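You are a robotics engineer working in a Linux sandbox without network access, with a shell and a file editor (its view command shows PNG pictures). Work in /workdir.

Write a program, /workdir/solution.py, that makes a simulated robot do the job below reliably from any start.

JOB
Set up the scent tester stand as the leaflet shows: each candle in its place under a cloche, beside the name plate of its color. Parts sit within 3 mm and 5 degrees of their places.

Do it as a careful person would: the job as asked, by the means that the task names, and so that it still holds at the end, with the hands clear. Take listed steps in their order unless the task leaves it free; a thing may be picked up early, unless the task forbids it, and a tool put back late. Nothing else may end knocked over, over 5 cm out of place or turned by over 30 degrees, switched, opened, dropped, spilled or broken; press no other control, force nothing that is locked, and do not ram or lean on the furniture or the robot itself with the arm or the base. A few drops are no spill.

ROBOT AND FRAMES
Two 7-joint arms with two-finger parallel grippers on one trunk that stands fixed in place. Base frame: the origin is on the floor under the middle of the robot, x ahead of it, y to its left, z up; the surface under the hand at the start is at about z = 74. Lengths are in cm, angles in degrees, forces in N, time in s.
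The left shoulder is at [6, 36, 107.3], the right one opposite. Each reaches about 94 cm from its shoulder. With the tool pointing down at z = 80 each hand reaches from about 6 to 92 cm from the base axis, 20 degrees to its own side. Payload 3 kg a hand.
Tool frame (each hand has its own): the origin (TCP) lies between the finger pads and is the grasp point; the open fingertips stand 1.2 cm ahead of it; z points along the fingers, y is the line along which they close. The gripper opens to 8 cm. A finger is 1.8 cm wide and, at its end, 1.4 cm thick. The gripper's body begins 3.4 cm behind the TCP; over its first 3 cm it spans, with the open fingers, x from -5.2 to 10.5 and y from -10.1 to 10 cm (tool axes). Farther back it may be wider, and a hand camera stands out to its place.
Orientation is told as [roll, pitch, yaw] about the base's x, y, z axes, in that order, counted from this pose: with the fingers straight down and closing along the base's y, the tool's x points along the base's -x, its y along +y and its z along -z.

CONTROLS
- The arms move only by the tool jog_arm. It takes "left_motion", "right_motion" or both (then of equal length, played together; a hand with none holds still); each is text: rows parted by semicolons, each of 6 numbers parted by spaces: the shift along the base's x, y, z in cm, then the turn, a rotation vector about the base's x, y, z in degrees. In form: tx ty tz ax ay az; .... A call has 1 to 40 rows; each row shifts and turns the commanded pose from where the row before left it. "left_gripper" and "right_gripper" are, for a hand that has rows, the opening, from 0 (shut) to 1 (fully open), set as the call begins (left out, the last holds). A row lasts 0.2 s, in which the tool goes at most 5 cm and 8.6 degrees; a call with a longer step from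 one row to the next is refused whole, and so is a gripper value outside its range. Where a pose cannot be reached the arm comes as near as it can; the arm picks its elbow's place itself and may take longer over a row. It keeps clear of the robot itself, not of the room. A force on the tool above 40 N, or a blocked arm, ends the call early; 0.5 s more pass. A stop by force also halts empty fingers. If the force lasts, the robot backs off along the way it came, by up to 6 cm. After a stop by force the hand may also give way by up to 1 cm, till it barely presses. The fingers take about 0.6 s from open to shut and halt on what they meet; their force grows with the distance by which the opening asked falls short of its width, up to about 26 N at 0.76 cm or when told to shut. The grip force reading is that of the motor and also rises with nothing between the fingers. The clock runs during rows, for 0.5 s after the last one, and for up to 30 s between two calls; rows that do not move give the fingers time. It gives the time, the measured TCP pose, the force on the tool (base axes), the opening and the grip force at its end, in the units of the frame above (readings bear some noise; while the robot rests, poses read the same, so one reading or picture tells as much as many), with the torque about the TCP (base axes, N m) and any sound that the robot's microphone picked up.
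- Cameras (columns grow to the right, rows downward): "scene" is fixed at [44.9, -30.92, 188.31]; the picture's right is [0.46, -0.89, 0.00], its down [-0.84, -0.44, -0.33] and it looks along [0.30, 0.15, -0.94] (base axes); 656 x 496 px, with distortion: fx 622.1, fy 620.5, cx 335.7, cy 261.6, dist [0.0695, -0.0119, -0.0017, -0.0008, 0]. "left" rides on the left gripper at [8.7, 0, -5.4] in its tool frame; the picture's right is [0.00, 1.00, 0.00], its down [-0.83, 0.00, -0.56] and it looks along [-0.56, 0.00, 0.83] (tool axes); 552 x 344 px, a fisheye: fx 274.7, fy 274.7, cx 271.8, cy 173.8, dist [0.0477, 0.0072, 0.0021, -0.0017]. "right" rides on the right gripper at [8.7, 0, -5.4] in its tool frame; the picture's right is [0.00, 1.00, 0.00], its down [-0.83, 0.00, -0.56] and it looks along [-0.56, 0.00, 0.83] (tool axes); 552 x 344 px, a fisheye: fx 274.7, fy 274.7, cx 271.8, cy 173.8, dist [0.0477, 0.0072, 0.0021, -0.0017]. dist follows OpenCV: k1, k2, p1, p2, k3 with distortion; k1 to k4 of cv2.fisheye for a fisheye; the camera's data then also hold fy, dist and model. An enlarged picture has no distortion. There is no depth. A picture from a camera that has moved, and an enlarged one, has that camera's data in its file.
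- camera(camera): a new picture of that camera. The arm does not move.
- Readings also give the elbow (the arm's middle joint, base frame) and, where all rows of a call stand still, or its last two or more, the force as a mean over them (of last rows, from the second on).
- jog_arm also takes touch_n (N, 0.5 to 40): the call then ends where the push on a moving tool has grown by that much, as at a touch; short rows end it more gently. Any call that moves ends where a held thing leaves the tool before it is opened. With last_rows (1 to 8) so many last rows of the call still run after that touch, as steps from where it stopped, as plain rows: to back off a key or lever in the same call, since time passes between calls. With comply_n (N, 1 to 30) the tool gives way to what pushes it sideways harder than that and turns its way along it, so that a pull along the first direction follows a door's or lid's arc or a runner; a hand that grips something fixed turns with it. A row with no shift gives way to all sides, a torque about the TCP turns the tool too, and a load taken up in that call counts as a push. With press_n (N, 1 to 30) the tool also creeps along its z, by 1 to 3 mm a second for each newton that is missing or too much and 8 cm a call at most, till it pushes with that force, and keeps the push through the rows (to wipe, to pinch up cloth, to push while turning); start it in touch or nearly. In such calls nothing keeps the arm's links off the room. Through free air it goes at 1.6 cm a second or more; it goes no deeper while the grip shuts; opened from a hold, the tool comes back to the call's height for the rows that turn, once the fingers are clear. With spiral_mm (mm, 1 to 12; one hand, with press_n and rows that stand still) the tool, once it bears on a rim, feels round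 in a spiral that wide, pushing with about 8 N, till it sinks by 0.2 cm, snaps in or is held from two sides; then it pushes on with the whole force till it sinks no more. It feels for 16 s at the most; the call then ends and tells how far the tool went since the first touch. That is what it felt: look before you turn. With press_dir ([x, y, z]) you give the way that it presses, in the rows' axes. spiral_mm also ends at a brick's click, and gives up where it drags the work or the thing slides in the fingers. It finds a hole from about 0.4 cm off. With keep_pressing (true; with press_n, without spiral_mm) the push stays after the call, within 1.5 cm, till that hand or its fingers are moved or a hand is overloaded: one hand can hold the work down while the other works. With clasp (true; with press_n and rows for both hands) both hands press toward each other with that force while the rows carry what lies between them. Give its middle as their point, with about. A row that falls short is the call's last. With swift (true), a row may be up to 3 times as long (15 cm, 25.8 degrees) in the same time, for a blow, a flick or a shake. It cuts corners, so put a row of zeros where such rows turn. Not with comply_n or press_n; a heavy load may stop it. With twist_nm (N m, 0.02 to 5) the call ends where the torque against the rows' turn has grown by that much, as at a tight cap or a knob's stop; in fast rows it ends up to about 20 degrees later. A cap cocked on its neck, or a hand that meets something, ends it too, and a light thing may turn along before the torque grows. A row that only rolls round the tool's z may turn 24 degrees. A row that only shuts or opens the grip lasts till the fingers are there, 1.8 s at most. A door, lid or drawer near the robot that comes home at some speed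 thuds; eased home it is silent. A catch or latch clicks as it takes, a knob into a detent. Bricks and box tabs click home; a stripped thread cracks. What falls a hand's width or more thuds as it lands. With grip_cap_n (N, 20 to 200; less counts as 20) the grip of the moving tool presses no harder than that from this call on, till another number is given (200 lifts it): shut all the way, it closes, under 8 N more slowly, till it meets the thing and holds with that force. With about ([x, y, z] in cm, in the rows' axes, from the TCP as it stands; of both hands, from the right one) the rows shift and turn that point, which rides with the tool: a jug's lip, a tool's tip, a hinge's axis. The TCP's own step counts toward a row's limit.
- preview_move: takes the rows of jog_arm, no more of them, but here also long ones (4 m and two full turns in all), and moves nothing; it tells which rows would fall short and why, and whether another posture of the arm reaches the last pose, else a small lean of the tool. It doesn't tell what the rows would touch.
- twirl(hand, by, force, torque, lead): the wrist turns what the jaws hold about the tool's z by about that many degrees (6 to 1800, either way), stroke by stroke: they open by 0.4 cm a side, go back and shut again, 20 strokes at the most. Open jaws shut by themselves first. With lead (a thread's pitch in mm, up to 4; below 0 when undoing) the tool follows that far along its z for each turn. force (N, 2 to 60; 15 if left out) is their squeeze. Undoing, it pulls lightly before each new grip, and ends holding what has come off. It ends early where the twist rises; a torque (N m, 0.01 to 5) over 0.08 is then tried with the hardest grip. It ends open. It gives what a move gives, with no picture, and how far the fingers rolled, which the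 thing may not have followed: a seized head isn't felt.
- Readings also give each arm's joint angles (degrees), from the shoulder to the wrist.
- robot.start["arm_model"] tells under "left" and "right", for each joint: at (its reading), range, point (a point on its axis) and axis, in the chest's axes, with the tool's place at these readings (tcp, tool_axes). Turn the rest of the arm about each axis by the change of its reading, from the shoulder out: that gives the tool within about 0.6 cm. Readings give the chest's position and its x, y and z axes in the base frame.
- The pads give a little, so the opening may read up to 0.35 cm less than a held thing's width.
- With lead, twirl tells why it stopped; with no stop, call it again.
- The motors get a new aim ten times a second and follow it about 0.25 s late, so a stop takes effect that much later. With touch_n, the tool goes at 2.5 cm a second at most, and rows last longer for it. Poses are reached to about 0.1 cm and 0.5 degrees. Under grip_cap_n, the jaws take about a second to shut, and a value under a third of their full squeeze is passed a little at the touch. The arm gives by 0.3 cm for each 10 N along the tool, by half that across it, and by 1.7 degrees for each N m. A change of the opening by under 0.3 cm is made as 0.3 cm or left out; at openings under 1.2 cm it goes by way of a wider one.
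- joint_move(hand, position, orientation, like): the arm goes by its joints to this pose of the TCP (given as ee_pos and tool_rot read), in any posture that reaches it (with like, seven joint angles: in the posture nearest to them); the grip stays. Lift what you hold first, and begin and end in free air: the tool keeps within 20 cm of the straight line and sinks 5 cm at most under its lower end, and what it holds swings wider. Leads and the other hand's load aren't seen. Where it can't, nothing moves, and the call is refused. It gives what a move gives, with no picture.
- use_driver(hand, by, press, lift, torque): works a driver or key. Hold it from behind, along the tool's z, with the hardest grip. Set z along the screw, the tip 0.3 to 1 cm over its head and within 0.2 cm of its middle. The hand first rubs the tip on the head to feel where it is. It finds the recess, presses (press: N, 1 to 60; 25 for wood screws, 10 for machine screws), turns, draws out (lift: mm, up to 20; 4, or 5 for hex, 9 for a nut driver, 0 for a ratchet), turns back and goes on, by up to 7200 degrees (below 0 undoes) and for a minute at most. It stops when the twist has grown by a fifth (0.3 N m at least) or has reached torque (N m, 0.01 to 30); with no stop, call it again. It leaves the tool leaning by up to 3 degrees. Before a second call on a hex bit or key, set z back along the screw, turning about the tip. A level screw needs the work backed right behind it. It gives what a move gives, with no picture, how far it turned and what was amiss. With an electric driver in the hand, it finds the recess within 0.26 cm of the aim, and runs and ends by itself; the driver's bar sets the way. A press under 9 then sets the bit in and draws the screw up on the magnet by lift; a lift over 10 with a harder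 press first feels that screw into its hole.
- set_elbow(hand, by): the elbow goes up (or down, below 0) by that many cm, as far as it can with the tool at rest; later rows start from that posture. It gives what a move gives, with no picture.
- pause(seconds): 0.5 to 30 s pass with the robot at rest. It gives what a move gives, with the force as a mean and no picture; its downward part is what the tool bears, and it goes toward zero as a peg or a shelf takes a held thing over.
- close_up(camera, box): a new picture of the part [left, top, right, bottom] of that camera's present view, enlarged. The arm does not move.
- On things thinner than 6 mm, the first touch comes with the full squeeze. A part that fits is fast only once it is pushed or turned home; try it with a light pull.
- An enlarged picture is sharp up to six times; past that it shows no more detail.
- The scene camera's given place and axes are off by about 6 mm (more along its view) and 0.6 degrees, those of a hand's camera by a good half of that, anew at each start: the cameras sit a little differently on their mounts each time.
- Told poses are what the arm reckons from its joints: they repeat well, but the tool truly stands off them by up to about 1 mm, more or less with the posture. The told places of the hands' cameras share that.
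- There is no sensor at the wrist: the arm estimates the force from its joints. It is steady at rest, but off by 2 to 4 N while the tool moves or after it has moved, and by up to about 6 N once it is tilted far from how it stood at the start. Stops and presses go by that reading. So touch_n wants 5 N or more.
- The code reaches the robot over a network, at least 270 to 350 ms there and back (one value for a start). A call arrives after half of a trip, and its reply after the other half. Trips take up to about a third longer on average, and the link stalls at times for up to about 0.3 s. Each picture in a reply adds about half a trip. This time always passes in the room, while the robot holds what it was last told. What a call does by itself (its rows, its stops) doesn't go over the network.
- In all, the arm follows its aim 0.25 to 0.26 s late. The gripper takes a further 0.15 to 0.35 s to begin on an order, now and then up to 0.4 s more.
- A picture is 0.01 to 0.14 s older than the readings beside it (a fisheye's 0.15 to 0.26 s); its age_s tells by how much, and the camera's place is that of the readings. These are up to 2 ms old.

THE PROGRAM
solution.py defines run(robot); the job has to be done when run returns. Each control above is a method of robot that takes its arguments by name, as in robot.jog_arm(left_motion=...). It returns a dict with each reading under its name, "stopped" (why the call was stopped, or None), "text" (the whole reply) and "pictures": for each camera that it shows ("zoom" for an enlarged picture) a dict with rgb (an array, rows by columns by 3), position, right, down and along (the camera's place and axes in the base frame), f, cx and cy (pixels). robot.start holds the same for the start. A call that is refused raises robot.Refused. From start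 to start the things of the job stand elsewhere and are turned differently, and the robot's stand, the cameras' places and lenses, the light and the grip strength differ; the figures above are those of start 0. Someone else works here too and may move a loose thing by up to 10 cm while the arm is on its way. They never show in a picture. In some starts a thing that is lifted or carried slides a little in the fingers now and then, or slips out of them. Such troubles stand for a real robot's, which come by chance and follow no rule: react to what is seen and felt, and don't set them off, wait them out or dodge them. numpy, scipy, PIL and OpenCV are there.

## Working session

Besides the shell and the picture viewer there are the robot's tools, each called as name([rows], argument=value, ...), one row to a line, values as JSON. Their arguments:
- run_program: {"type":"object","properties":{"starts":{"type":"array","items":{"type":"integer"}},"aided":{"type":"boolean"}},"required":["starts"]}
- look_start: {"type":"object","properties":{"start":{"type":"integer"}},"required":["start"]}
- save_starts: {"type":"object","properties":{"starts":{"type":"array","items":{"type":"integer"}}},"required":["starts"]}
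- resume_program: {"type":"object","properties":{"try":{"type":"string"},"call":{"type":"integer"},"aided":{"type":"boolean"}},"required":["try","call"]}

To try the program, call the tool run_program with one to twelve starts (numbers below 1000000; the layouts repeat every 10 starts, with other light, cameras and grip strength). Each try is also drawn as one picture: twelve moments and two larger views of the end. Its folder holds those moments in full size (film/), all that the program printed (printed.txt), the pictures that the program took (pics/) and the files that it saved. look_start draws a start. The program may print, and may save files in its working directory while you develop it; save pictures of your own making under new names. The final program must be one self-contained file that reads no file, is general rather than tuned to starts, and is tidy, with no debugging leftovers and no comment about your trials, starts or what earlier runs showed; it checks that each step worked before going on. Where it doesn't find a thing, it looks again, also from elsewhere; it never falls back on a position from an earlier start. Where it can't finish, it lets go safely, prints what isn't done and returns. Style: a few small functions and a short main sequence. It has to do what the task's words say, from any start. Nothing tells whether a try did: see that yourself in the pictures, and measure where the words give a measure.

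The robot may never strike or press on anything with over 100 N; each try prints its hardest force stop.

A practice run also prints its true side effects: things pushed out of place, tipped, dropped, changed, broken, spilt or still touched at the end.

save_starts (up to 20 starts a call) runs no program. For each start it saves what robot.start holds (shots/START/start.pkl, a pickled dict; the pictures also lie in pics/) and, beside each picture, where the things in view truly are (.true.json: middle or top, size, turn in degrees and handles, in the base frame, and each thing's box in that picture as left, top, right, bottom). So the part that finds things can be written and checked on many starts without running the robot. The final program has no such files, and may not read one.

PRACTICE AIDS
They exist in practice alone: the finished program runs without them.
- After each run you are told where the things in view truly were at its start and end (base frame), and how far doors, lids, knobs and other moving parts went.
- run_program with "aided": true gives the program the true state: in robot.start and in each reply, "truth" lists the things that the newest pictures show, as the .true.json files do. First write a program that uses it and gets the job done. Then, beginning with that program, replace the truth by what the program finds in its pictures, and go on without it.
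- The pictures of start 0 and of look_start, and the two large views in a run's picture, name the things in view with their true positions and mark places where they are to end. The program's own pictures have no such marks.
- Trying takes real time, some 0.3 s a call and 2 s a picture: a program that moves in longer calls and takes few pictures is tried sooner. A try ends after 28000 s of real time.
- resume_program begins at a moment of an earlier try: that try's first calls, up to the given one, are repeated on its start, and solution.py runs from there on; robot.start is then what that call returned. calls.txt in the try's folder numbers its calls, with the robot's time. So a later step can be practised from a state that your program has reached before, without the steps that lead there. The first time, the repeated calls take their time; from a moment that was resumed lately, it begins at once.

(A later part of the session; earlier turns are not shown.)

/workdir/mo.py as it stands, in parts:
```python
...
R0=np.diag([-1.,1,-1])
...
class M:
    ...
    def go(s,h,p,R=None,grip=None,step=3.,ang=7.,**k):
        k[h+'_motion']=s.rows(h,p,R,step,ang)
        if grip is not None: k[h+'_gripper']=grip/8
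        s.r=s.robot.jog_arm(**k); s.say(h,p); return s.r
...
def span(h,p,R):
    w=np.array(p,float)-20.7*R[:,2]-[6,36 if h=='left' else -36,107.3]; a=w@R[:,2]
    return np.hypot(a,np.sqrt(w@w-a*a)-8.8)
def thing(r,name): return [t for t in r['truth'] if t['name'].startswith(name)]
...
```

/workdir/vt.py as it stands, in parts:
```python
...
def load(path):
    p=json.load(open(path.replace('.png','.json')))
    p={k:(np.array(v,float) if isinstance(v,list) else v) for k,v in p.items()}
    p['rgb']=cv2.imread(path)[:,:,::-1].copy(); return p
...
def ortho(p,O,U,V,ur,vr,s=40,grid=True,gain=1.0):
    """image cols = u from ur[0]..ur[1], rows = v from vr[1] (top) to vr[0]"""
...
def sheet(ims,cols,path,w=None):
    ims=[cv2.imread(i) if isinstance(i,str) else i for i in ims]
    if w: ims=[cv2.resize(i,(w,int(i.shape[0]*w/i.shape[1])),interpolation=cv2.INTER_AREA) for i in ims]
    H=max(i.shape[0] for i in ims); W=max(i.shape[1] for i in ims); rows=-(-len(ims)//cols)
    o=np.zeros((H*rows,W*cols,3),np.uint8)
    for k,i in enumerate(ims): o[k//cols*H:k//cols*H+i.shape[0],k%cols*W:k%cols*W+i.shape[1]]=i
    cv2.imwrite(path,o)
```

run_program(starts=[5,6,8], aided=true)

```text
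start 5: the program ran to its end; ended at 27 s after 15 calls; force stops 0; side effects: bar header is still touched; picture: runs/009_start5/film.png
truly, at the start (base frame, cm): walnut stand base middle [74.7, -9.0, 74.8], turned -90.0 degrees; stepped side middle [75.4, -44.3, 83.5], turned -90.0 degrees; stepped side middle [75.4, -50.7, 83.5], turned -90.0 degrees; tester tier middle [76.9, 25.6, 74.6], turned 4.0 degrees; tester tier middle [73.1, 40.1, 74.6], turned -171.0 degrees; header board middle [90.9, -9.0, 76.9], turned -90.0 degrees; purple tester candle middle [72.3, 16.6, 75.2], turned -81.0 degrees; glass cloche middle [64.0, -28.8, 77.2], turned -178.0 degrees; purple name plate middle [79.3, 10.5, 76.6], turned -90.0 degrees; green tester candle middle [61.5, 17.3, 75.2], turned -78.0 degrees; glass cloche middle [61.0, -41.0, 77.2], turned 119.0 degrees; green name plate middle [84.5, 10.5, 76.6], turned -90.0 degrees; yellow tester candle middle [70.9, 8.6, 75.2], turned -88.0 degrees; glass cloche middle [73.1, -28.0, 77.2], turned 40.0 degrees; yellow name plate middle [79.3, 17.1, 76.6], turned -90.0 degrees; pink tester candle middle [62.9, 10.2, 75.2], turned -36.0 degrees
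truly, at the end (base frame, cm): walnut stand base middle [74.7, -9.0, 74.8], turned -90.0 degrees; stepped side middle [75.4, -44.3, 83.5], turned -90.0 degrees; stepped side middle [75.4, -50.7, 83.5], turned -90.0 degrees; tester tier middle [76.9, 25.6, 74.6], turned 4.0 degrees; tester tier middle [73.1, 40.1, 74.6], turned -171.0 degrees; header board middle [92.1, -9.1, 80.2], turned -91.0 degrees; purple tester candle middle [72.3, 16.6, 75.2], turned -81.0 degrees; glass cloche middle [64.0, -28.8, 77.2], turned -178.0 degrees; purple name plate middle [79.3, 10.5, 76.6], turned -90.0 degrees; green tester candle middle [61.5, 17.3, 75.2], turned -78.0 degrees; glass cloche middle [61.0, -41.0, 77.2], turned 119.0 degrees; green name plate middle [84.5, 10.5, 76.6], turned -90.0 degrees; yellow tester candle middle [70.9, 8.6, 75.2], turned -88.0 degrees; glass cloche middle [73.1, -28.0, 77.2], turned 40.0 degrees; yellow name plate middle [79.3, 17.1, 76.6], turned -90.0 degrees; pink tester candle middle [62.9, 10.2, 75.2], turned -36.0 degrees
l 1.9 [45.0, 34.99, 103.99] [-0.1, -0.2, 0.1] F [-1.1, 0.1, -0.7] T [-0.16, -0.3, -0.02] gap 8.0 0.1  
pitch 31.0 [90.26725932 -9.         78.9       ]
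r 5.7 [70.15, -21.88, 97.99] [-32.5, -15.3, 99.8] F [-0.2, 1.2, 1.6] T [0.01, -0.06, -0.26] gap 3.01 0.0  
r 8.6 [89.11, -9.01, 82.84] [-31.9, -15.2, 99.2] F [-1.5, 0.1, 1.6] T [0.01, -0.22, -0.21] gap 3.01 0.1  
r 11.1 [90.32, -9.03, 78.96] [-32.7, -15.5, 99.9] F [-0.5, 0.0, 1.0] T [0.04, -0.04, -0.12] gap 3.01 0.1  
r 14.1 [90.18, -9.08, 79.01] [-31.9, -15.5, 99.4] F [-7.7, -2.7, 4.6] T [0.3, 0.27, -0.24] gap 1.12 18.9  
r 15.7 [90.14, -9.08, 79.03] [-31.7, -15.5, 99.4] F [-3.5, 0.0, -2.6] T [0.2, 0.28, -0.26] gap 1.11 18.0  
    [([90.7, -9.0, 76.9], -90.0, 6, [74.6, 79.2])]
r 18.3 [90.16, -8.98, 79.76] [-31.8, -15.4, 99.3] F [-5.5, -0.1, -0.9] T [0.07, 0.15, -0.26] gap 1.02 18.1  
    [([90.8, -9.0, 77.4], -90.0, 5, [75.0, 79.8])]
r 20.9 [90.2, -9.03, 80.34] [-32.0, -15.6, 99.2] F [-4.5, 1.9, -1.5] T [-0.04, 0.05, -0.37] gap 0.94 18.4  
    [([90.8, -9.0, 77.8], -90.0, 3, [75.3, 80.2])]
r 23.5 [90.19, -9.02, 80.77] [-32.0, -15.5, 99.0] F [-3.1, 2.4, -0.9] T [-0.1, 0.14, -0.46] gap 0.87 19.1  
    [([90.9, -9.0, 78.0], -90.0, 3, [75.5, 80.5])]
r 26.1 [90.34, -9.07, 82.91] [-32.4, -15.5, 99.6] F [0.4, 2.5, 0.1] T [-0.15, -0.01, -0.39] gap 0.51 18.4  
    [([92.1, -9.1, 80.2], -91.0, 33, [78.0, 82.4])]

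start 6: the program ran to its end; ended at 27 s after 15 calls; force stops 0; side effects: none; picture: runs/009_start6/film.png
truly, at the start (base frame, cm): walnut stand base middle [74.7, -9.0, 74.8], turned -90.0 degrees; stepped side middle [75.4, -44.3, 83.5], turned -90.0 degrees; stepped side middle [75.4, -50.7, 83.5], turned -90.0 degrees; tester tier middle [81.1, 28.5, 74.6], turned -2.0 degrees; tester tier middle [82.2, 44.6, 74.6], turned 153.0 degrees; header board middle [90.9, -9.0, 76.9], turned -90.0 degrees; purple tester candle middle [70.7, 17.4, 75.2], turned 72.0 degrees; glass cloche middle [59.1, -23.8, 77.2], turned -102.0 degrees; purple name plate middle [79.3, 10.5, 76.6], turned -90.0 degrees; green tester candle middle [61.3, 19.2, 75.2], turned -44.0 degrees; glass cloche middle [67.0, -35.4, 77.2], turned -83.0 degrees; green name plate middle [84.5, 10.5, 76.6], turned -90.0 degrees; yellow tester candle middle [65.4, 9.0, 75.2], turned 177.0 degrees; glass cloche middle [78.2, -27.5, 77.2], turned 176.0 degrees; yellow name plate middle [79.3, 17.1, 76.6], turned -90.0 degrees; pink tester candle middle [59.4, 1.1, 75.2], turned 32.0 degrees
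truly, at the end (base frame, cm): walnut stand base middle [74.7, -9.0, 74.8], turned -90.0 degrees; stepped side middle [75.4, -44.3, 83.5], turned -90.0 degrees; stepped side middle [75.4, -50.7, 83.5], turned -90.0 degrees; tester tier middle [81.1, 28.5, 74.6], turned -2.0 degrees; tester tier middle [82.2, 44.6, 74.6], turned 153.0 degrees; header board middle [90.9, -9.2, 77.5], turned -90.0 degrees; purple tester candle middle [70.7, 17.4, 75.2], turned 72.0 degrees; glass cloche middle [59.1, -23.8, 77.2], turned -102.0 degrees; purple name plate middle [79.3, 10.5, 76.6], turned -90.0 degrees; green tester candle middle [61.3, 19.2, 75.2], turned -44.0 degrees; glass cloche middle [67.0, -35.4, 77.2], turned -83.0 degrees; green name plate middle [84.5, 10.5, 76.6], turned -90.0 degrees; yellow tester candle middle [65.4, 9.0, 75.2], turned 177.0 degrees; glass cloche middle [78.2, -27.5, 77.2], turned 176.0 degrees; yellow name plate middle [79.3, 17.1, 76.6], turned -90.0 degrees; pink tester candle middle [59.4, 1.1, 75.2], turned 32.0 degrees
l 2.4 [45.06, 34.95, 103.98] [-0.1, -0.1, 0.0] F [-0.1, -1.9, 0.5] T [0.26, -0.04, 0.27] gap 8.0 0.1  
pitch 26.0 [ 90.35270707 -12.          78.9       ]
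r 6.2 [70.01, -21.98, 98.05] [-27.5, -18.2, 99.2] F [-1.0, -0.4, 2.8] T [-0.28, -0.08, 0.23] gap 3.05 0.2  
r 9.0 [89.34, -12.01, 82.84] [-27.2, -17.8, 99.1] F [0.0, -0.6, 0.6] T [-0.06, -0.13, 0.27] gap 3.05 0.2  
r 11.5 [90.35, -12.02, 78.92] [-27.3, -17.8, 99.1] F [-2.6, 1.1, -0.7] T [-0.09, -0.32, 0.17] gap 3.05 0.0  
r 14.6 [90.26, -12.04, 78.91] [-27.1, -17.9, 98.6] F [-3.7, 0.5, -0.8] T [0.09, 0.25, 0.07] gap 1.04 18.0  
r 16.3 [90.25, -12.02, 79.44] [-27.2, -17.8, 98.6] F [-7.7, -0.1, -2.7] T [0.09, -0.06, 0.01] gap 0.97 15.5  
    [([90.7, -9.0, 77.1], -90.0, 5, [74.7, 79.5])]
r 18.5 [90.29, -11.99, 79.98] [-27.3, -17.9, 98.5] F [-7.6, 1.1, -3.5] T [-0.11, -0.01, -0.24] gap 0.89 18.6  
    [([90.8, -8.9, 77.4], -90.0, 4, [74.9, 79.8])]
r 21.2 [90.35, -12.01, 80.53] [-27.3, -17.9, 98.7] F [-4.5, 0.3, -1.0] T [-0.14, -0.07, -0.11] gap 0.79 19.6  
    [([90.9, -9.0, 77.6], -90.0, 2, [75.1, 80.1])]
r 23.9 [90.34, -12.05, 80.94] [-27.3, -18.0, 98.6] F [-3.3, -1.1, -0.2] T [-0.05, -0.05, 0.09] gap 0.64 21.2  
    [([90.9, -9.1, 77.6], -90.0, 2, [74.8, 80.4])]
r 25.9 [90.38, -12.06, 82.75] [-27.5, -18.0, 98.7] F [-1.8, -0.9, -0.5] T [-0.02, -0.28, 0.18] gap 0.0 0.0 stopped in row 4 (right hand): the held thing left the tool; the commanded pose is now the measured one 
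    [([90.9, -9.2, 77.5], -90.0, 3, [74.6, 80.4])]

start 8: the program ran to its end; ended at 32 s after 17 calls; force stops 0; side effects: none; picture: runs/009_start8/film.png
truly, at the start (base frame, cm): walnut stand base middle [70.2, -17.6, 74.8], turned 174.0 degrees; stepped side middle [75.4, -54.3, 83.5], turned -90.0 degrees; stepped side middle [75.4, -60.7, 83.5], turned -90.0 degrees; tester tier middle [74.7, 16.3, 74.6], turned 1.0 degrees; tester tier middle [83.4, 29.9, 74.6], turned -171.0 degrees; header board middle [90.9, -19.0, 76.9], turned -90.0 degrees; purple tester candle middle [73.0, 8.3, 75.2], turned -179.0 degrees; glass cloche middle [62.3, -39.9, 77.2], turned 6.0 degrees; purple name plate middle [79.3, 0.5, 76.6], turned -90.0 degrees; green tester candle middle [65.5, 3.2, 75.2], turned -115.0 degrees; glass cloche middle [61.4, -55.8, 77.2], turned 116.0 degrees; green name plate middle [84.5, 0.5, 76.6], turned -90.0 degrees; yellow tester candle middle [72.3, -0.2, 75.2], turned -95.0 degrees; glass cloche middle [81.5, -37.2, 77.2], turned -87.0 degrees; yellow name plate middle [79.3, 7.1, 76.6], turned -90.0 degrees; pink tester candle middle [59.0, 1.0, 75.2], turned -104.0 degrees
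truly, at the end (base frame, cm): walnut stand base middle [67.2, -19.1, 74.8], turned -91.0 degrees; stepped side middle [75.4, -54.3, 83.5], turned -90.0 degrees; stepped side middle [75.4, -60.7, 83.5], turned -90.0 degrees; tester tier middle [74.7, 16.3, 74.6], turned 1.0 degrees; tester tier middle [83.4, 29.9, 74.6], turned -171.0 degrees; header board middle [90.9, -19.0, 76.9], turned -90.0 degrees; purple tester candle middle [73.0, 8.3, 75.2], turned -179.0 degrees; glass cloche middle [62.3, -39.9, 77.2], turned 6.0 degrees; purple name plate middle [79.3, 0.5, 76.6], turned -90.0 degrees; green tester candle middle [65.5, 3.2, 75.2], turned -115.0 degrees; glass cloche middle [61.4, -55.8, 77.2], turned 116.0 degrees; green name plate middle [84.5, 0.5, 76.6], turned -90.0 degrees; yellow tester candle middle [72.2, 0.0, 75.2], turned -100.0 degrees; glass cloche middle [81.5, -37.2, 77.2], turned -87.0 degrees; yellow name plate middle [79.3, 7.1, 76.6], turned -90.0 degrees; pink tester candle middle [59.0, 1.0, 75.2], turned -104.0 degrees
r 1.3 [45.01, -39.98, 104.04] [0.2, -0.1, 0.0] F [-1.1, 1.4, -0.5] T [-0.28, -0.09, -0.23] gap 8.0 0.0  
l 4.7 [71.13, -8.98, 89.01] [-0.1, 0.1, -48.0] F [-0.5, 0.2, -0.7] T [0.01, 0.05, 0.04] gap 0.0 25.0  
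l 6.2 [71.12, -9.02, 79.1] [-0.1, 0.0, -47.9] F [0.6, 0.2, 0.3] T [0.05, 0.04, -0.01] gap 0.0 25.2  
l 9.2 [71.05, -8.99, 75.92] [-0.1, 0.0, -47.9] F [0.5, 0.7, 0.8] T [-0.04, 0.06, 0.1] gap 0.0 25.2 stopped in row 9 (left hand): the force on the tool changed by as much as was asked; the commanded pose now lies on the row's line, as far along as the tool got 
l 11.2 [71.04, -8.97, 75.92] [0.0, 0.0, -47.9] F [-0.9, 1.5, -2.1] T [-0.05, 0.0, 0.04] gap 0.73 0.0  
l 14.4 [68.05, -10.52, 75.93] [0.2, 0.0, -47.7] F [-0.4, 1.0, -5.1] T [0.17, -0.18, 0.21] gap 0.89 0.1  
    [([67.4, -19.1, 74.8], 175.0, 0, [74.0, 75.6])]
l 18.8 [63.36, -11.33, 75.9] [0.2, -0.1, -16.0] F [0.5, -0.4, -4.7] T [0.31, -0.18, -0.04] gap 0.58 0.0  
    [([67.2, -19.1, 74.8], -154.0, 0, [74.0, 75.6])]
l 23.2 [59.82, -14.59, 75.92] [0.1, -0.1, 15.8] F [-0.5, -0.4, -4.5] T [-0.1, 0.03, -0.09] gap 0.46 0.0  
    [([67.2, -19.1, 74.8], -123.0, 0, [74.0, 75.6])]
l 27.6 [58.5, -19.13, 75.91] [0.1, -0.1, 47.9] F [-0.3, 2.5, -4.2] T [-0.37, 0.12, -0.09] gap 0.46 0.0  
    [([67.2, -19.1, 74.8], -91.0, 0, [74.0, 75.6])]
l 30.0 [58.49, -19.14, 76.0] [0.1, -0.1, 48.0] F [0.5, 0.3, -1.6] T [0.02, 0.11, 0.04] gap 0.0 24.6  
l 31.8 [58.48, -19.09, 86.07] [0.1, -0.1, 48.0] F [-0.7, -1.1, -1.9] T [0.16, 0.01, -0.11] gap 0.0 25.3
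```

```bash
cd /workdir
python3 -c "
from vt import *
import pickle
ims=[]
for i in range(10):
    p=load(f'shots/{i}/pics/000_scene.png')
    y0=[t for t in json.load(open(f'shots/{i}/pics/000_scene.true.json'))['things'] if t['name']=='header board'][0]['centre'][1]
    im=ortho(p,[0,y0,74],[0,-1,0],[1,0,0],(-70,75),(48,112),6,grid=False,gain=1.3)
    for u in range(-70,75,10):
        cv2.putText(im,str(-u),((u+70)*6-8,12),0,.4,(0,255,255),1)
        for v in range(50,112,10): cv2.drawMarker(im,((u+70)*6,(112-v)*6),(255,255,0),0,5,1); cv2.putText(im,str(v),(0,(112-v)*6+4),0,.4,(0,255,255),1)
    ims.append(im)
sheet(ims,2,'tmp/a.png')
"
```

```text
(no output)
```

View /workdir/tmp/a.png

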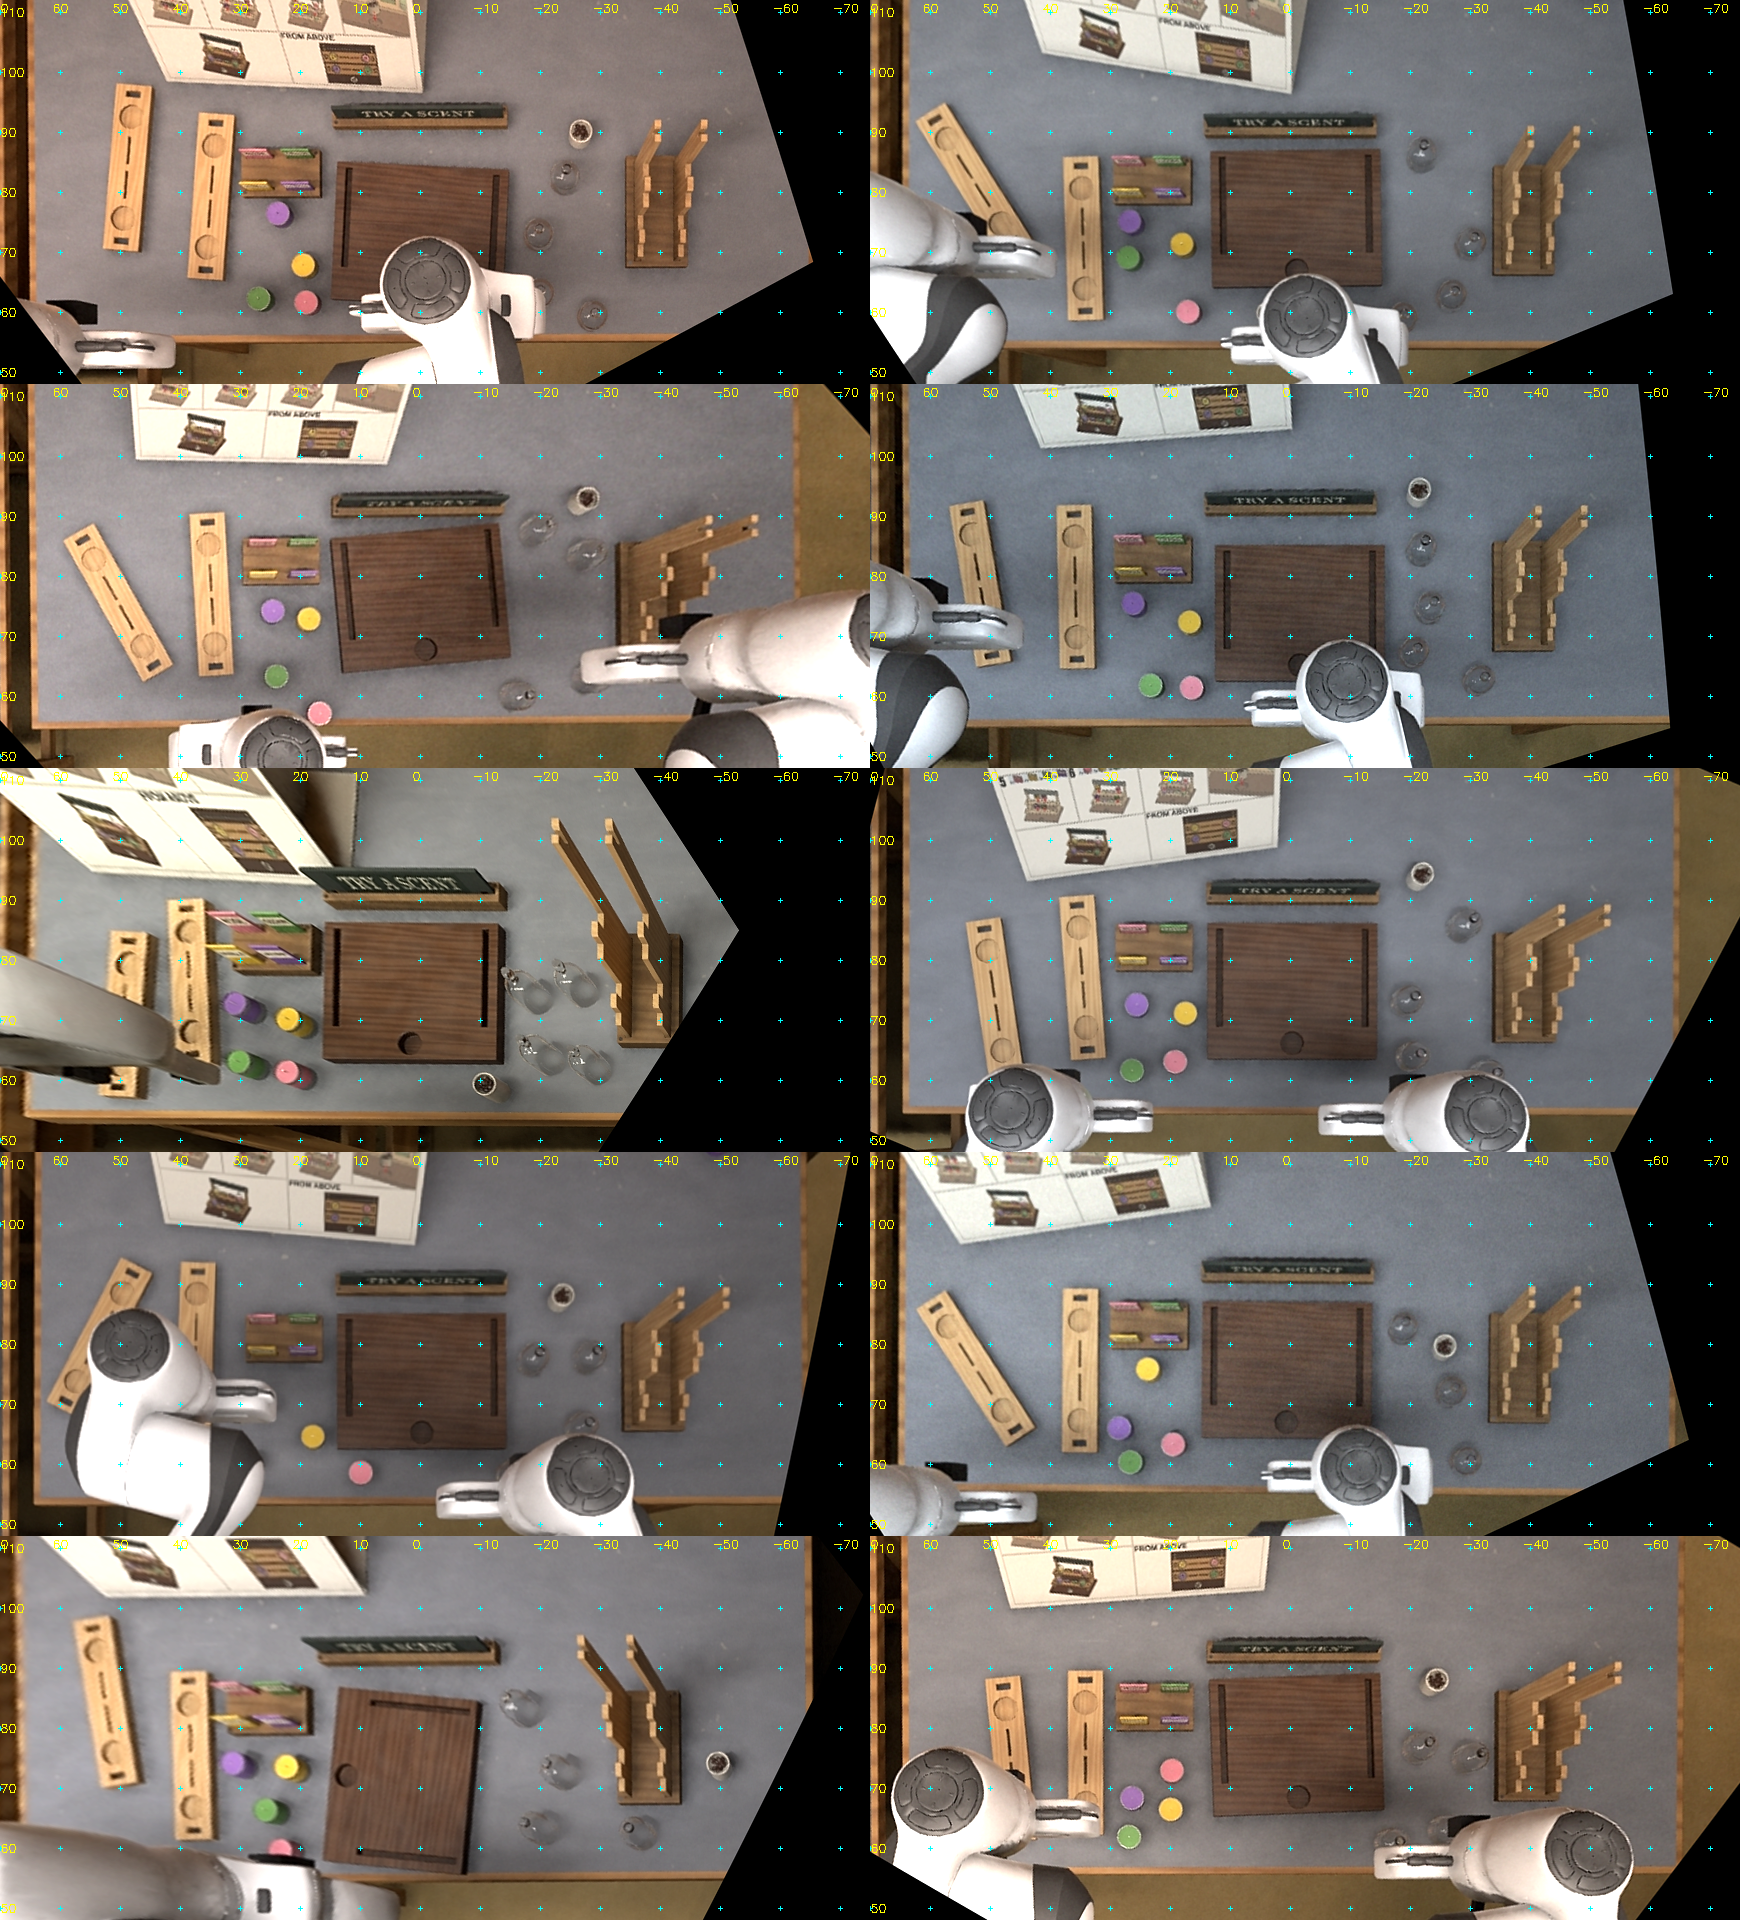

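```bash
cd /workdir
mkdir -p src; cat > src/a_geo.py <<'EOF'
"""Sets up the scent tester stand with two arms and their hand cameras. Lengths in cm, angles in degrees."""
from itertools import product

import cv2
import numpy as np
from scipy.spatial.transform import Rotation

# ---------------------------------------------------------------- poses

HANDS = ("left", "right")
UP = np.array([0.0, 0.0, 1.0])
DOWN = np.diag([-1.0, 1.0, -1.0])  # the tool's axes with its fingers straight down


def rot(axes, angles):
    return Rotation.from_euler(axes, angles, degrees=True).as_matrix()


def pose(place=(0, 0, 0), axes=np.eye(3)):
    T = np.eye(4)
    T[:3, :3], T[:3, 3] = axes, place
    return T


def flat(x, y, z, yaw=0.0):
    return pose((x, y, z), rot("z", yaw))


def twist(step):
    """The pose for a shift and a rotation vector."""
    return pose(step[:3], Rotation.from_rotvec(step[3:], degrees=True).as_matrix())


def shifted(T, by):
    return pose(T[:3, 3] + by, T[:3, :3])


def between(A, B):
    """Shift and rotation vector, in base axes, that take pose A to pose B."""
    return np.r_[B[:3, 3] - A[:3, 3], Rotation.from_matrix(B[:3, :3] @ A[:3, :3].T).as_rotvec(degrees=True)]


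def moved(T, step):
    return pose(T[:3, 3] + step[:3], twist(step)[:3, :3] @ T[:3, :3])


def apply(T, points):
    return np.asarray(points) @ T[:3, :3].T + T[:3, 3]


def yaw_of(T):
    return np.degrees(np.arctan2(T[1, 0], T[0, 0]))


def norm(v):
    return np.linalg.norm(v, axis=-1)


def unit(v):
    return v / (norm(v)[..., None] + 1e-12)


inv = np.linalg.inv

# ---------------------------------------------------------------- the kit
# A part's origin is the middle of its foot; seen from the stand's front, x runs right, y back and z up.
# A solid is a row: middle, half sizes, 1 if it is an upright cylinder.


def block(x, y, z):
    lo, hi = np.transpose([x, y, z])
    return np.r_[(lo + hi) / 2, (hi - lo) / 2, 0]


def drum(radius, z):
    return np.r_[0, 0, np.mean(z), radius, radius, (z[1] - z[0]) / 2, 1]


def loop(points):
    return list(zip(points, np.roll(points, -1, axis=0)))


def oblong(x, y, z, dx, dy):
    return np.array([(x + a * dx / 2, y + b * dy / 2, z) for a, b in ((-1, -1), (1, -1), (1, 1), (-1, 1))])


def ring(x, y, z, radius, n=20):
    a = np.arange(n) * 2 * np.pi / n
    radius *= 1 + (np.pi / n) ** 2 / 3
    return np.c_[x + radius * np.cos(a), y + radius * np.sin(a), np.full(n, z)]


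def prism(outline, by):
    outline = np.array(outline, float)
    return loop(outline) + loop(outline + by) + list(zip(outline, outline + by))


class Shape:
    """Solids to keep clear of and to hide things, edges to fit to pictures, and for round parts a profile."""

    def __init__(self, solids, lines, profile=None, piece=1.2):
        self.solids, self.profile = np.array(solids), profile
        self.pieces = []
        for a, b in lines:
            cuts = np.linspace(a, b, int(np.ceil(norm(b - a) / piece)) + 1)
            self.pieces += zip(cuts[:-1], cuts[1:])
        self.pieces = np.reshape(self.pieces, (-1, 2, 3))


def slab(dx, dy, dz, marks=(), piece=1.2):
    lines = prism(oblong(0, 0, 0, dx, dy), (0, 0, dz)) + [line for mark in marks for line in loop(mark)]
    return Shape([block((-dx / 2, dx / 2), (-dy / 2, dy / 2), (0, dz))], lines, piece=piece)


GROOVE = np.array([12.0, 2.1, 0.6])  # where the right side's foot stands in the base
WELL = np.array([0.0, -8.6, 0.8])  # where the cup stands in the base
STEPS = ((-4.94, 4.42), (1.8, 9.04))  # y and z of the tiers' seats on a side
NOTCH = (6.6, 14.75)  # y and z of the header's foot on a side
SLOT = (2.78, 0.3)  # x and z of a plate's foot in a tier
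CANDLE = (8.28, 0.7)  # x and z of a candle's foot in a tier

SIDE_OUTLINE = [(-8, 0), (-8, 4.42), (-6.04, 4.42), (-6.04, 5.73), (-3.84, 5.73), (-3.84, 4.42), (-1.43, 4.42),
                (-1.43, 9.04), (0.7, 9.04), (0.7, 10.4), (2.9, 10.4), (2.9, 9.04), (5.1, 9.04), (5.1, 18),
                (6.2, 18), (6.2, 16.35), (7.0, 16.35), (7.0, 18), (8, 18), (8, 0)]
SHAPES = {
    "base": slab(28, 22.4, 1.6, [oblong(x, GROOVE[1], 1.55, 1.1, 16.2) for x in (-12, 12)]
                 + [ring(0, WELL[1], 1.55, 1.9)], 2.0),
    "side": Shape([block((-0.45, 0.45), y, (0, z)) for y, z in (
        ((-8, 8), 4.42), ((-6.04, -3.84), 5.73), ((-1.43, 8), 9.04), ((0.7, 2.9), 10.4), ((5.1, 8), 16.35),
        ((5.1, 6.2), 18), ((7, 8), 18))], prism([(-0.45, y, z) for y, z in SIDE_OUTLINE], (0.9, 0, 0))),
    "tier": slab(27, 5.8, 1.2, [mark for s in (-1, 1) for mark in (
        oblong(12 * s, 0, 1.1, 1.0, 2.3), oblong(SLOT[0] * s, 0, 1.1, 4.5, 0.4), ring(CANDLE[0] * s, 0, 1.1, 1.95, 16))]),
    "header": slab(27, 0.6, 4.6),
    "plate": slab(4.4, 0.3, 4.0, piece=0.7),
    "candle": Shape([drum(1.9, (0, 2.0))], loop(ring(0, 0, 2.0, 1.9)) + loop(ring(0, 0, 0, 1.9)),
                    np.linspace((1.9, 0), (1.9, 2.0), 4)),
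    "cup": Shape([drum(1.8, (0, 2.6))], loop(ring(0, 0, 2.6, 1.8)) + loop(ring(0, 0, 0, 1.8)),
                 np.linspace((1.8, 0), (1.8, 2.6), 5)),
    "cloche": Shape([drum(2.45, (0, 4.2)), drum(1.7, (4.2, 5.0)), drum(0.75, (5.0, 6.5))], []),
}


class Part:
    def __init__(self, kind, T=None, colour=None, shape=None):
        self.kind, self.T, self.colour = kind, T, colour
        self.shape = shape or SHAPES[kind]
        self.name = f"{colour} {kind}" if colour else kind


class Solids:
    """The solids of some parts, as they stand."""

    def __init__(self, parts):
        rows = [(apply(p.T, s[:3]), p.T[:3, :3], s[3:6], s[6]) for p in parts for s in p.shape.solids]
        self.middle, self.axes, self.half, self.round = (np.array(column) for column in zip(*rows))

    def local(self, points):
        return (np.reshape(points, (1, -1, 3)) - self.middle[:, None]) @ self.axes

    def distance(self, points):
        """Signed distance from each point to the nearest solid."""
        p = self.local(points)
        q = np.abs(p) - self.half[:, None]
        drums = self.round > 0
        q[drums, :, 0] = np.hypot(p[drums, :, 0], p[drums, :, 1]) - self.half[drums, :1]
        q[drums, :, 1] = -99
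        return (norm(np.maximum(q, 0)) + np.minimum(q.max(-1), 0)).min(0)

    def hide(self, eye, points, shrink=0.03):
        """Which points lie behind a solid, seen from the eye."""
        start = self.local(eye)
        ray = self.local(points) - start + 1e-9
        half = self.half[:, None] - shrink
        a, b = (-half - start) / ray, (half - start) / ray
        enter, leave = np.minimum(a, b).max(-1), np.maximum(a, b).min(-1)
        square, lead = (ray[..., :2] ** 2).sum(-1), -(ray * start)[..., :2].sum(-1)
        root = np.sqrt(np.maximum(lead ** 2 - square * ((start[..., :2] ** 2).sum(-1) - half[..., 0] ** 2), 0))
        drums = self.round[:, None] > 0
        enter = np.where(drums, np.maximum(enter, (lead - root) / square), enter)
        leave = np.where(drums, np.minimum(leave, (lead + root) / square), leave)
        return ((enter < leave) & (enter < 1) & (leave > 0)).any(0)
EOF
cat > exp.py <<'EOF'
import pickle
def run(robot):
    m=M(robot); shots=[]
    def snap(h,box=None,tag=''):
        p=robot.close_up(camera=h,box=box)['pictures']['zoom'] if box else robot.camera(camera=h)['pictures'][h]
        shots.append(dict(h=h,pic=p,tag=tag,r={k:v for k,v in m.r.items() if k not in('pictures','text','truth','arm_model')}))
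    def look(h,P,d,R,tag,zoom=None):
        a=R@[-0.45,0,0.893]; p=np.array(P)-d*a-R@[8.7,0,-5.4]
        while span(h,p,R)>70: p=p+np.array([-1,(1 if h=='left' else -1)*.7,0])
        m.go(h,p,R); snap(h,tag=tag)
        if zoom: snap(h,box=zoom,tag=tag+'z')
    b=thing(robot.start,'walnut')[0]['centre']; y0=thing(robot.start,'header')[0]['centre'][1]
    M.say=lambda *a:None
    m.go('left',[58,40,108],R0); m.go('right',[58,-60,108],R0)
    snap('left',tag='s'); snap('right',tag='s')
    m.go('left',[58,12,108],R0); snap('left',tag='s')
    m.go('right',[58,-36,108],R0); snap('right',tag='s')
    for yaw,pitch,d in ((0,0,28),(-75,10,30),(-40,-20,28),(30,20,30),(-30,25,26)):
        look('left',b,d,rot('z',yaw)@rot('y',pitch)@R0,'c')
    look('left',[82,y0+23,76],17,rot('z',-20)@R0,'plates',[176,50,376,220])
    look('left',thing(robot.start,'tester tier')[0]['centre'],20,rot('z',-60)@R0,'tier')
    look('left',thing(robot.start,'green tester')[0]['centre'],14,rot('y',-10)@R0,'candle',[206,70,346,210])
    m.go('left',[50,40,108],R0)
    for yaw,pitch,d in ((0,0,28),(75,10,30),(40,-20,28),(-30,20,30),(30,25,26)):
        look('right',b,d,rot('z',yaw)@rot('y',pitch)@R0,'c')
    c=thing(robot.start,'glass')[0]['centre']
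    m.go('right',[55,-30,104],R0)
    look('right',c,20,R0,'cloche',[206,70,346,210])
    look('right',c,20,rot('y',-30)@R0,'cloche',[206,70,346,210])
    m.go('right',[55,y0-15,108],R0)
    look('right',[75.4,y0-35.3,82],24,rot('z',-65)@rot('y',-15)@R0,'side',[136,10,416,270])
    m.go('right',[55,y0-20,108],R0)
    look('right',[75.4,y0-38.5,82],22,R0,'side')
    pickle.dump(shots,open('shots.pkl','wb'))
EOF
cat mo.py exp.py > solution.py
```

```text
(no output)
```

run_program(starts=[12,14,18], aided=true)

```text
start 12: the program ran to its end; ended at 79 s after 51 calls; force stops 0; side effects: none; picture: runs/010_start12/film.png
truly, at the start (base frame, cm): walnut stand base middle [75.5, -9.4, 74.8], turned -85.0 degrees; stepped side middle [75.4, -44.3, 83.5], turned -90.0 degrees; stepped side middle [75.4, -50.7, 83.5], turned -90.0 degrees; tester tier middle [76.5, 25.4, 74.6], turned 3.0 degrees; tester tier middle [75.3, 40.9, 74.6], turned 29.0 degrees; header board middle [90.9, -9.0, 76.9], turned -90.0 degrees; purple tester candle middle [73.4, 15.4, 75.2], turned -103.0 degrees; glass cloche middle [59.0, -25.2, 77.2], turned 2.0 degrees; purple name plate middle [79.3, 10.5, 76.6], turned -90.0 degrees; green tester candle middle [62.7, 14.9, 75.2], turned -103.0 degrees; glass cloche middle [61.7, -37.4, 77.2], turned 156.0 degrees; green name plate middle [84.5, 10.5, 76.6], turned -90.0 degrees; yellow tester candle middle [72.1, 9.4, 75.2], turned 7.0 degrees; glass cloche middle [86.5, -28.9, 77.2], turned -87.0 degrees; yellow name plate middle [79.3, 17.1, 76.6], turned -90.0 degrees; pink tester candle middle [56.5, 7.8, 75.2], turned 91.0 degrees
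truly, at the end (base frame, cm): walnut stand base middle [75.5, -9.4, 74.8], turned -85.0 degrees; stepped side middle [75.4, -44.3, 83.5], turned -90.0 degrees; stepped side middle [75.4, -50.7, 83.5], turned -90.0 degrees; tester tier middle [76.5, 25.4, 74.6], turned 3.0 degrees; tester tier middle [75.3, 40.9, 74.6], turned 29.0 degrees; header board middle [90.9, -9.0, 76.9], turned -90.0 degrees; purple tester candle middle [73.4, 15.4, 75.2], turned -103.0 degrees; glass cloche middle [59.0, -25.2, 77.2], turned 2.0 degrees; purple name plate middle [79.3, 10.5, 76.6], turned -90.0 degrees; green tester candle middle [62.7, 14.9, 75.2], turned -103.0 degrees; glass cloche middle [61.7, -37.4, 77.2], turned 156.0 degrees; green name plate middle [84.5, 10.5, 76.6], turned -90.0 degrees; yellow tester candle middle [72.1, 9.4, 75.2], turned 7.0 degrees; glass cloche middle [86.5, -28.9, 77.2], turned -87.0 degrees; yellow name plate middle [79.3, 17.1, 76.6], turned -90.0 degrees; pink tester candle middle [56.5, 7.8, 75.2], turned 91.0 degrees

start 14: the program ran to its end; ended at 85 s after 51 calls; force stops 0; side effects: none; picture: runs/010_start14/film.png
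truly, at the start (base frame, cm): walnut stand base middle [74.7, -14.0, 74.8], turned -90.0 degrees; stepped side middle [75.4, -49.3, 83.5], turned -90.0 degrees; stepped side middle [75.4, -55.7, 83.5], turned -90.0 degrees; tester tier middle [76.3, 22.3, 74.6], turned 4.0 degrees; tester tier middle [70.9, 32.8, 74.6], turned -3.0 degrees; header board middle [90.9, -14.0, 76.9], turned -90.0 degrees; purple tester candle middle [71.9, 13.0, 75.2], turned -96.0 degrees; glass cloche middle [64.1, -35.6, 77.2], turned -95.0 degrees; purple name plate middle [79.3, 5.5, 76.6], turned -90.0 degrees; green tester candle middle [62.5, 12.2, 75.2], turned -55.0 degrees; glass cloche middle [62.5, -43.3, 77.2], turned -19.0 degrees; green name plate middle [84.5, 5.5, 76.6], turned -90.0 degrees; yellow tester candle middle [69.4, 4.5, 75.2], turned -74.0 degrees; glass cloche middle [74.3, -33.3, 77.2], turned -88.0 degrees; yellow name plate middle [79.3, 12.1, 76.6], turned -90.0 degrees; pink tester candle middle [60.9, 4.5, 75.2], turned -161.0 degrees
truly, at the end (base frame, cm): walnut stand base middle [74.7, -14.0, 74.8], turned -90.0 degrees; stepped side middle [75.4, -49.3, 83.5], turned -90.0 degrees; stepped side middle [75.4, -55.7, 83.5], turned -90.0 degrees; tester tier middle [76.3, 22.3, 74.6], turned 4.0 degrees; tester tier middle [70.9, 32.8, 74.6], turned -3.0 degrees; header board middle [90.9, -14.0, 76.9], turned -90.0 degrees; purple tester candle middle [71.9, 13.0, 75.2], turned -96.0 degrees; glass cloche middle [64.1, -35.6, 77.2], turned -95.0 degrees; purple name plate middle [79.3, 5.5, 76.6], turned -90.0 degrees; green tester candle middle [62.5, 12.2, 75.2], turned -55.0 degrees; glass cloche middle [62.5, -43.3, 77.2], turned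 -19.0 degrees; green name plate middle [84.5, 5.5, 76.6], turned -90.0 degrees; yellow tester candle middle [69.4, 4.5, 75.2], turned -74.0 degrees; glass cloche middle [74.3, -33.3, 77.2], turned -88.0 degrees; yellow name plate middle [79.3, 12.1, 76.6], turned -90.0 degrees; pink tester candle middle [60.9, 4.5, 75.2], turned -161.0 degrees

start 18: the program ran to its end; ended at 83 s after 51 calls; force stops 0; side effects: none; picture: runs/010_start18/film.png
truly, at the start (base frame, cm): walnut stand base middle [70.2, -17.6, 74.8], turned 174.0 degrees; stepped side middle [75.4, -54.3, 83.5], turned -90.0 degrees; stepped side middle [75.4, -60.7, 83.5], turned -90.0 degrees; tester tier middle [74.7, 16.3, 74.6], turned 1.0 degrees; tester tier middle [83.4, 29.9, 74.6], turned -171.0 degrees; header board middle [90.9, -19.0, 76.9], turned -90.0 degrees; purple tester candle middle [73.0, 8.3, 75.2], turned -179.0 degrees; glass cloche middle [62.3, -39.9, 77.2], turned 6.0 degrees; purple name plate middle [79.3, 0.5, 76.6], turned -90.0 degrees; green tester candle middle [65.5, 3.2, 75.2], turned -115.0 degrees; glass cloche middle [61.4, -55.8, 77.2], turned 116.0 degrees; green name plate middle [84.5, 0.5, 76.6], turned -90.0 degrees; yellow tester candle middle [72.3, -0.2, 75.2], turned -95.0 degrees; glass cloche middle [81.5, -37.2, 77.2], turned -87.0 degrees; yellow name plate middle [79.3, 7.1, 76.6], turned -90.0 degrees; pink tester candle middle [59.0, 1.0, 75.2], turned -104.0 degrees
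truly, at the end (base frame, cm): walnut stand base middle [70.2, -17.6, 74.8], turned 174.0 degrees; stepped side middle [75.4, -54.3, 83.5], turned -90.0 degrees; stepped side middle [75.4, -60.7, 83.5], turned -90.0 degrees; tester tier middle [74.7, 16.3, 74.6], turned 1.0 degrees; tester tier middle [83.4, 29.9, 74.6], turned -171.0 degrees; header board middle [90.9, -19.0, 76.9], turned -90.0 degrees; purple tester candle middle [73.0, 8.3, 75.2], turned -179.0 degrees; glass cloche middle [62.3, -39.9, 77.2], turned 6.0 degrees; purple name plate middle [79.3, 0.5, 76.6], turned -90.0 degrees; green tester candle middle [65.5, 3.2, 75.2], turned -115.0 degrees; glass cloche middle [61.4, -55.8, 77.2], turned 116.0 degrees; green name plate middle [84.5, 0.5, 76.6], turned -90.0 degrees; yellow tester candle middle [72.3, -0.2, 75.2], turned -95.0 degrees; glass cloche middle [81.5, -37.2, 77.2], turned -87.0 degrees; yellow name plate middle [79.3, 7.1, 76.6], turned -90.0 degrees; pink tester candle middle [59.0, 1.0, 75.2], turned -104.0 degrees
```

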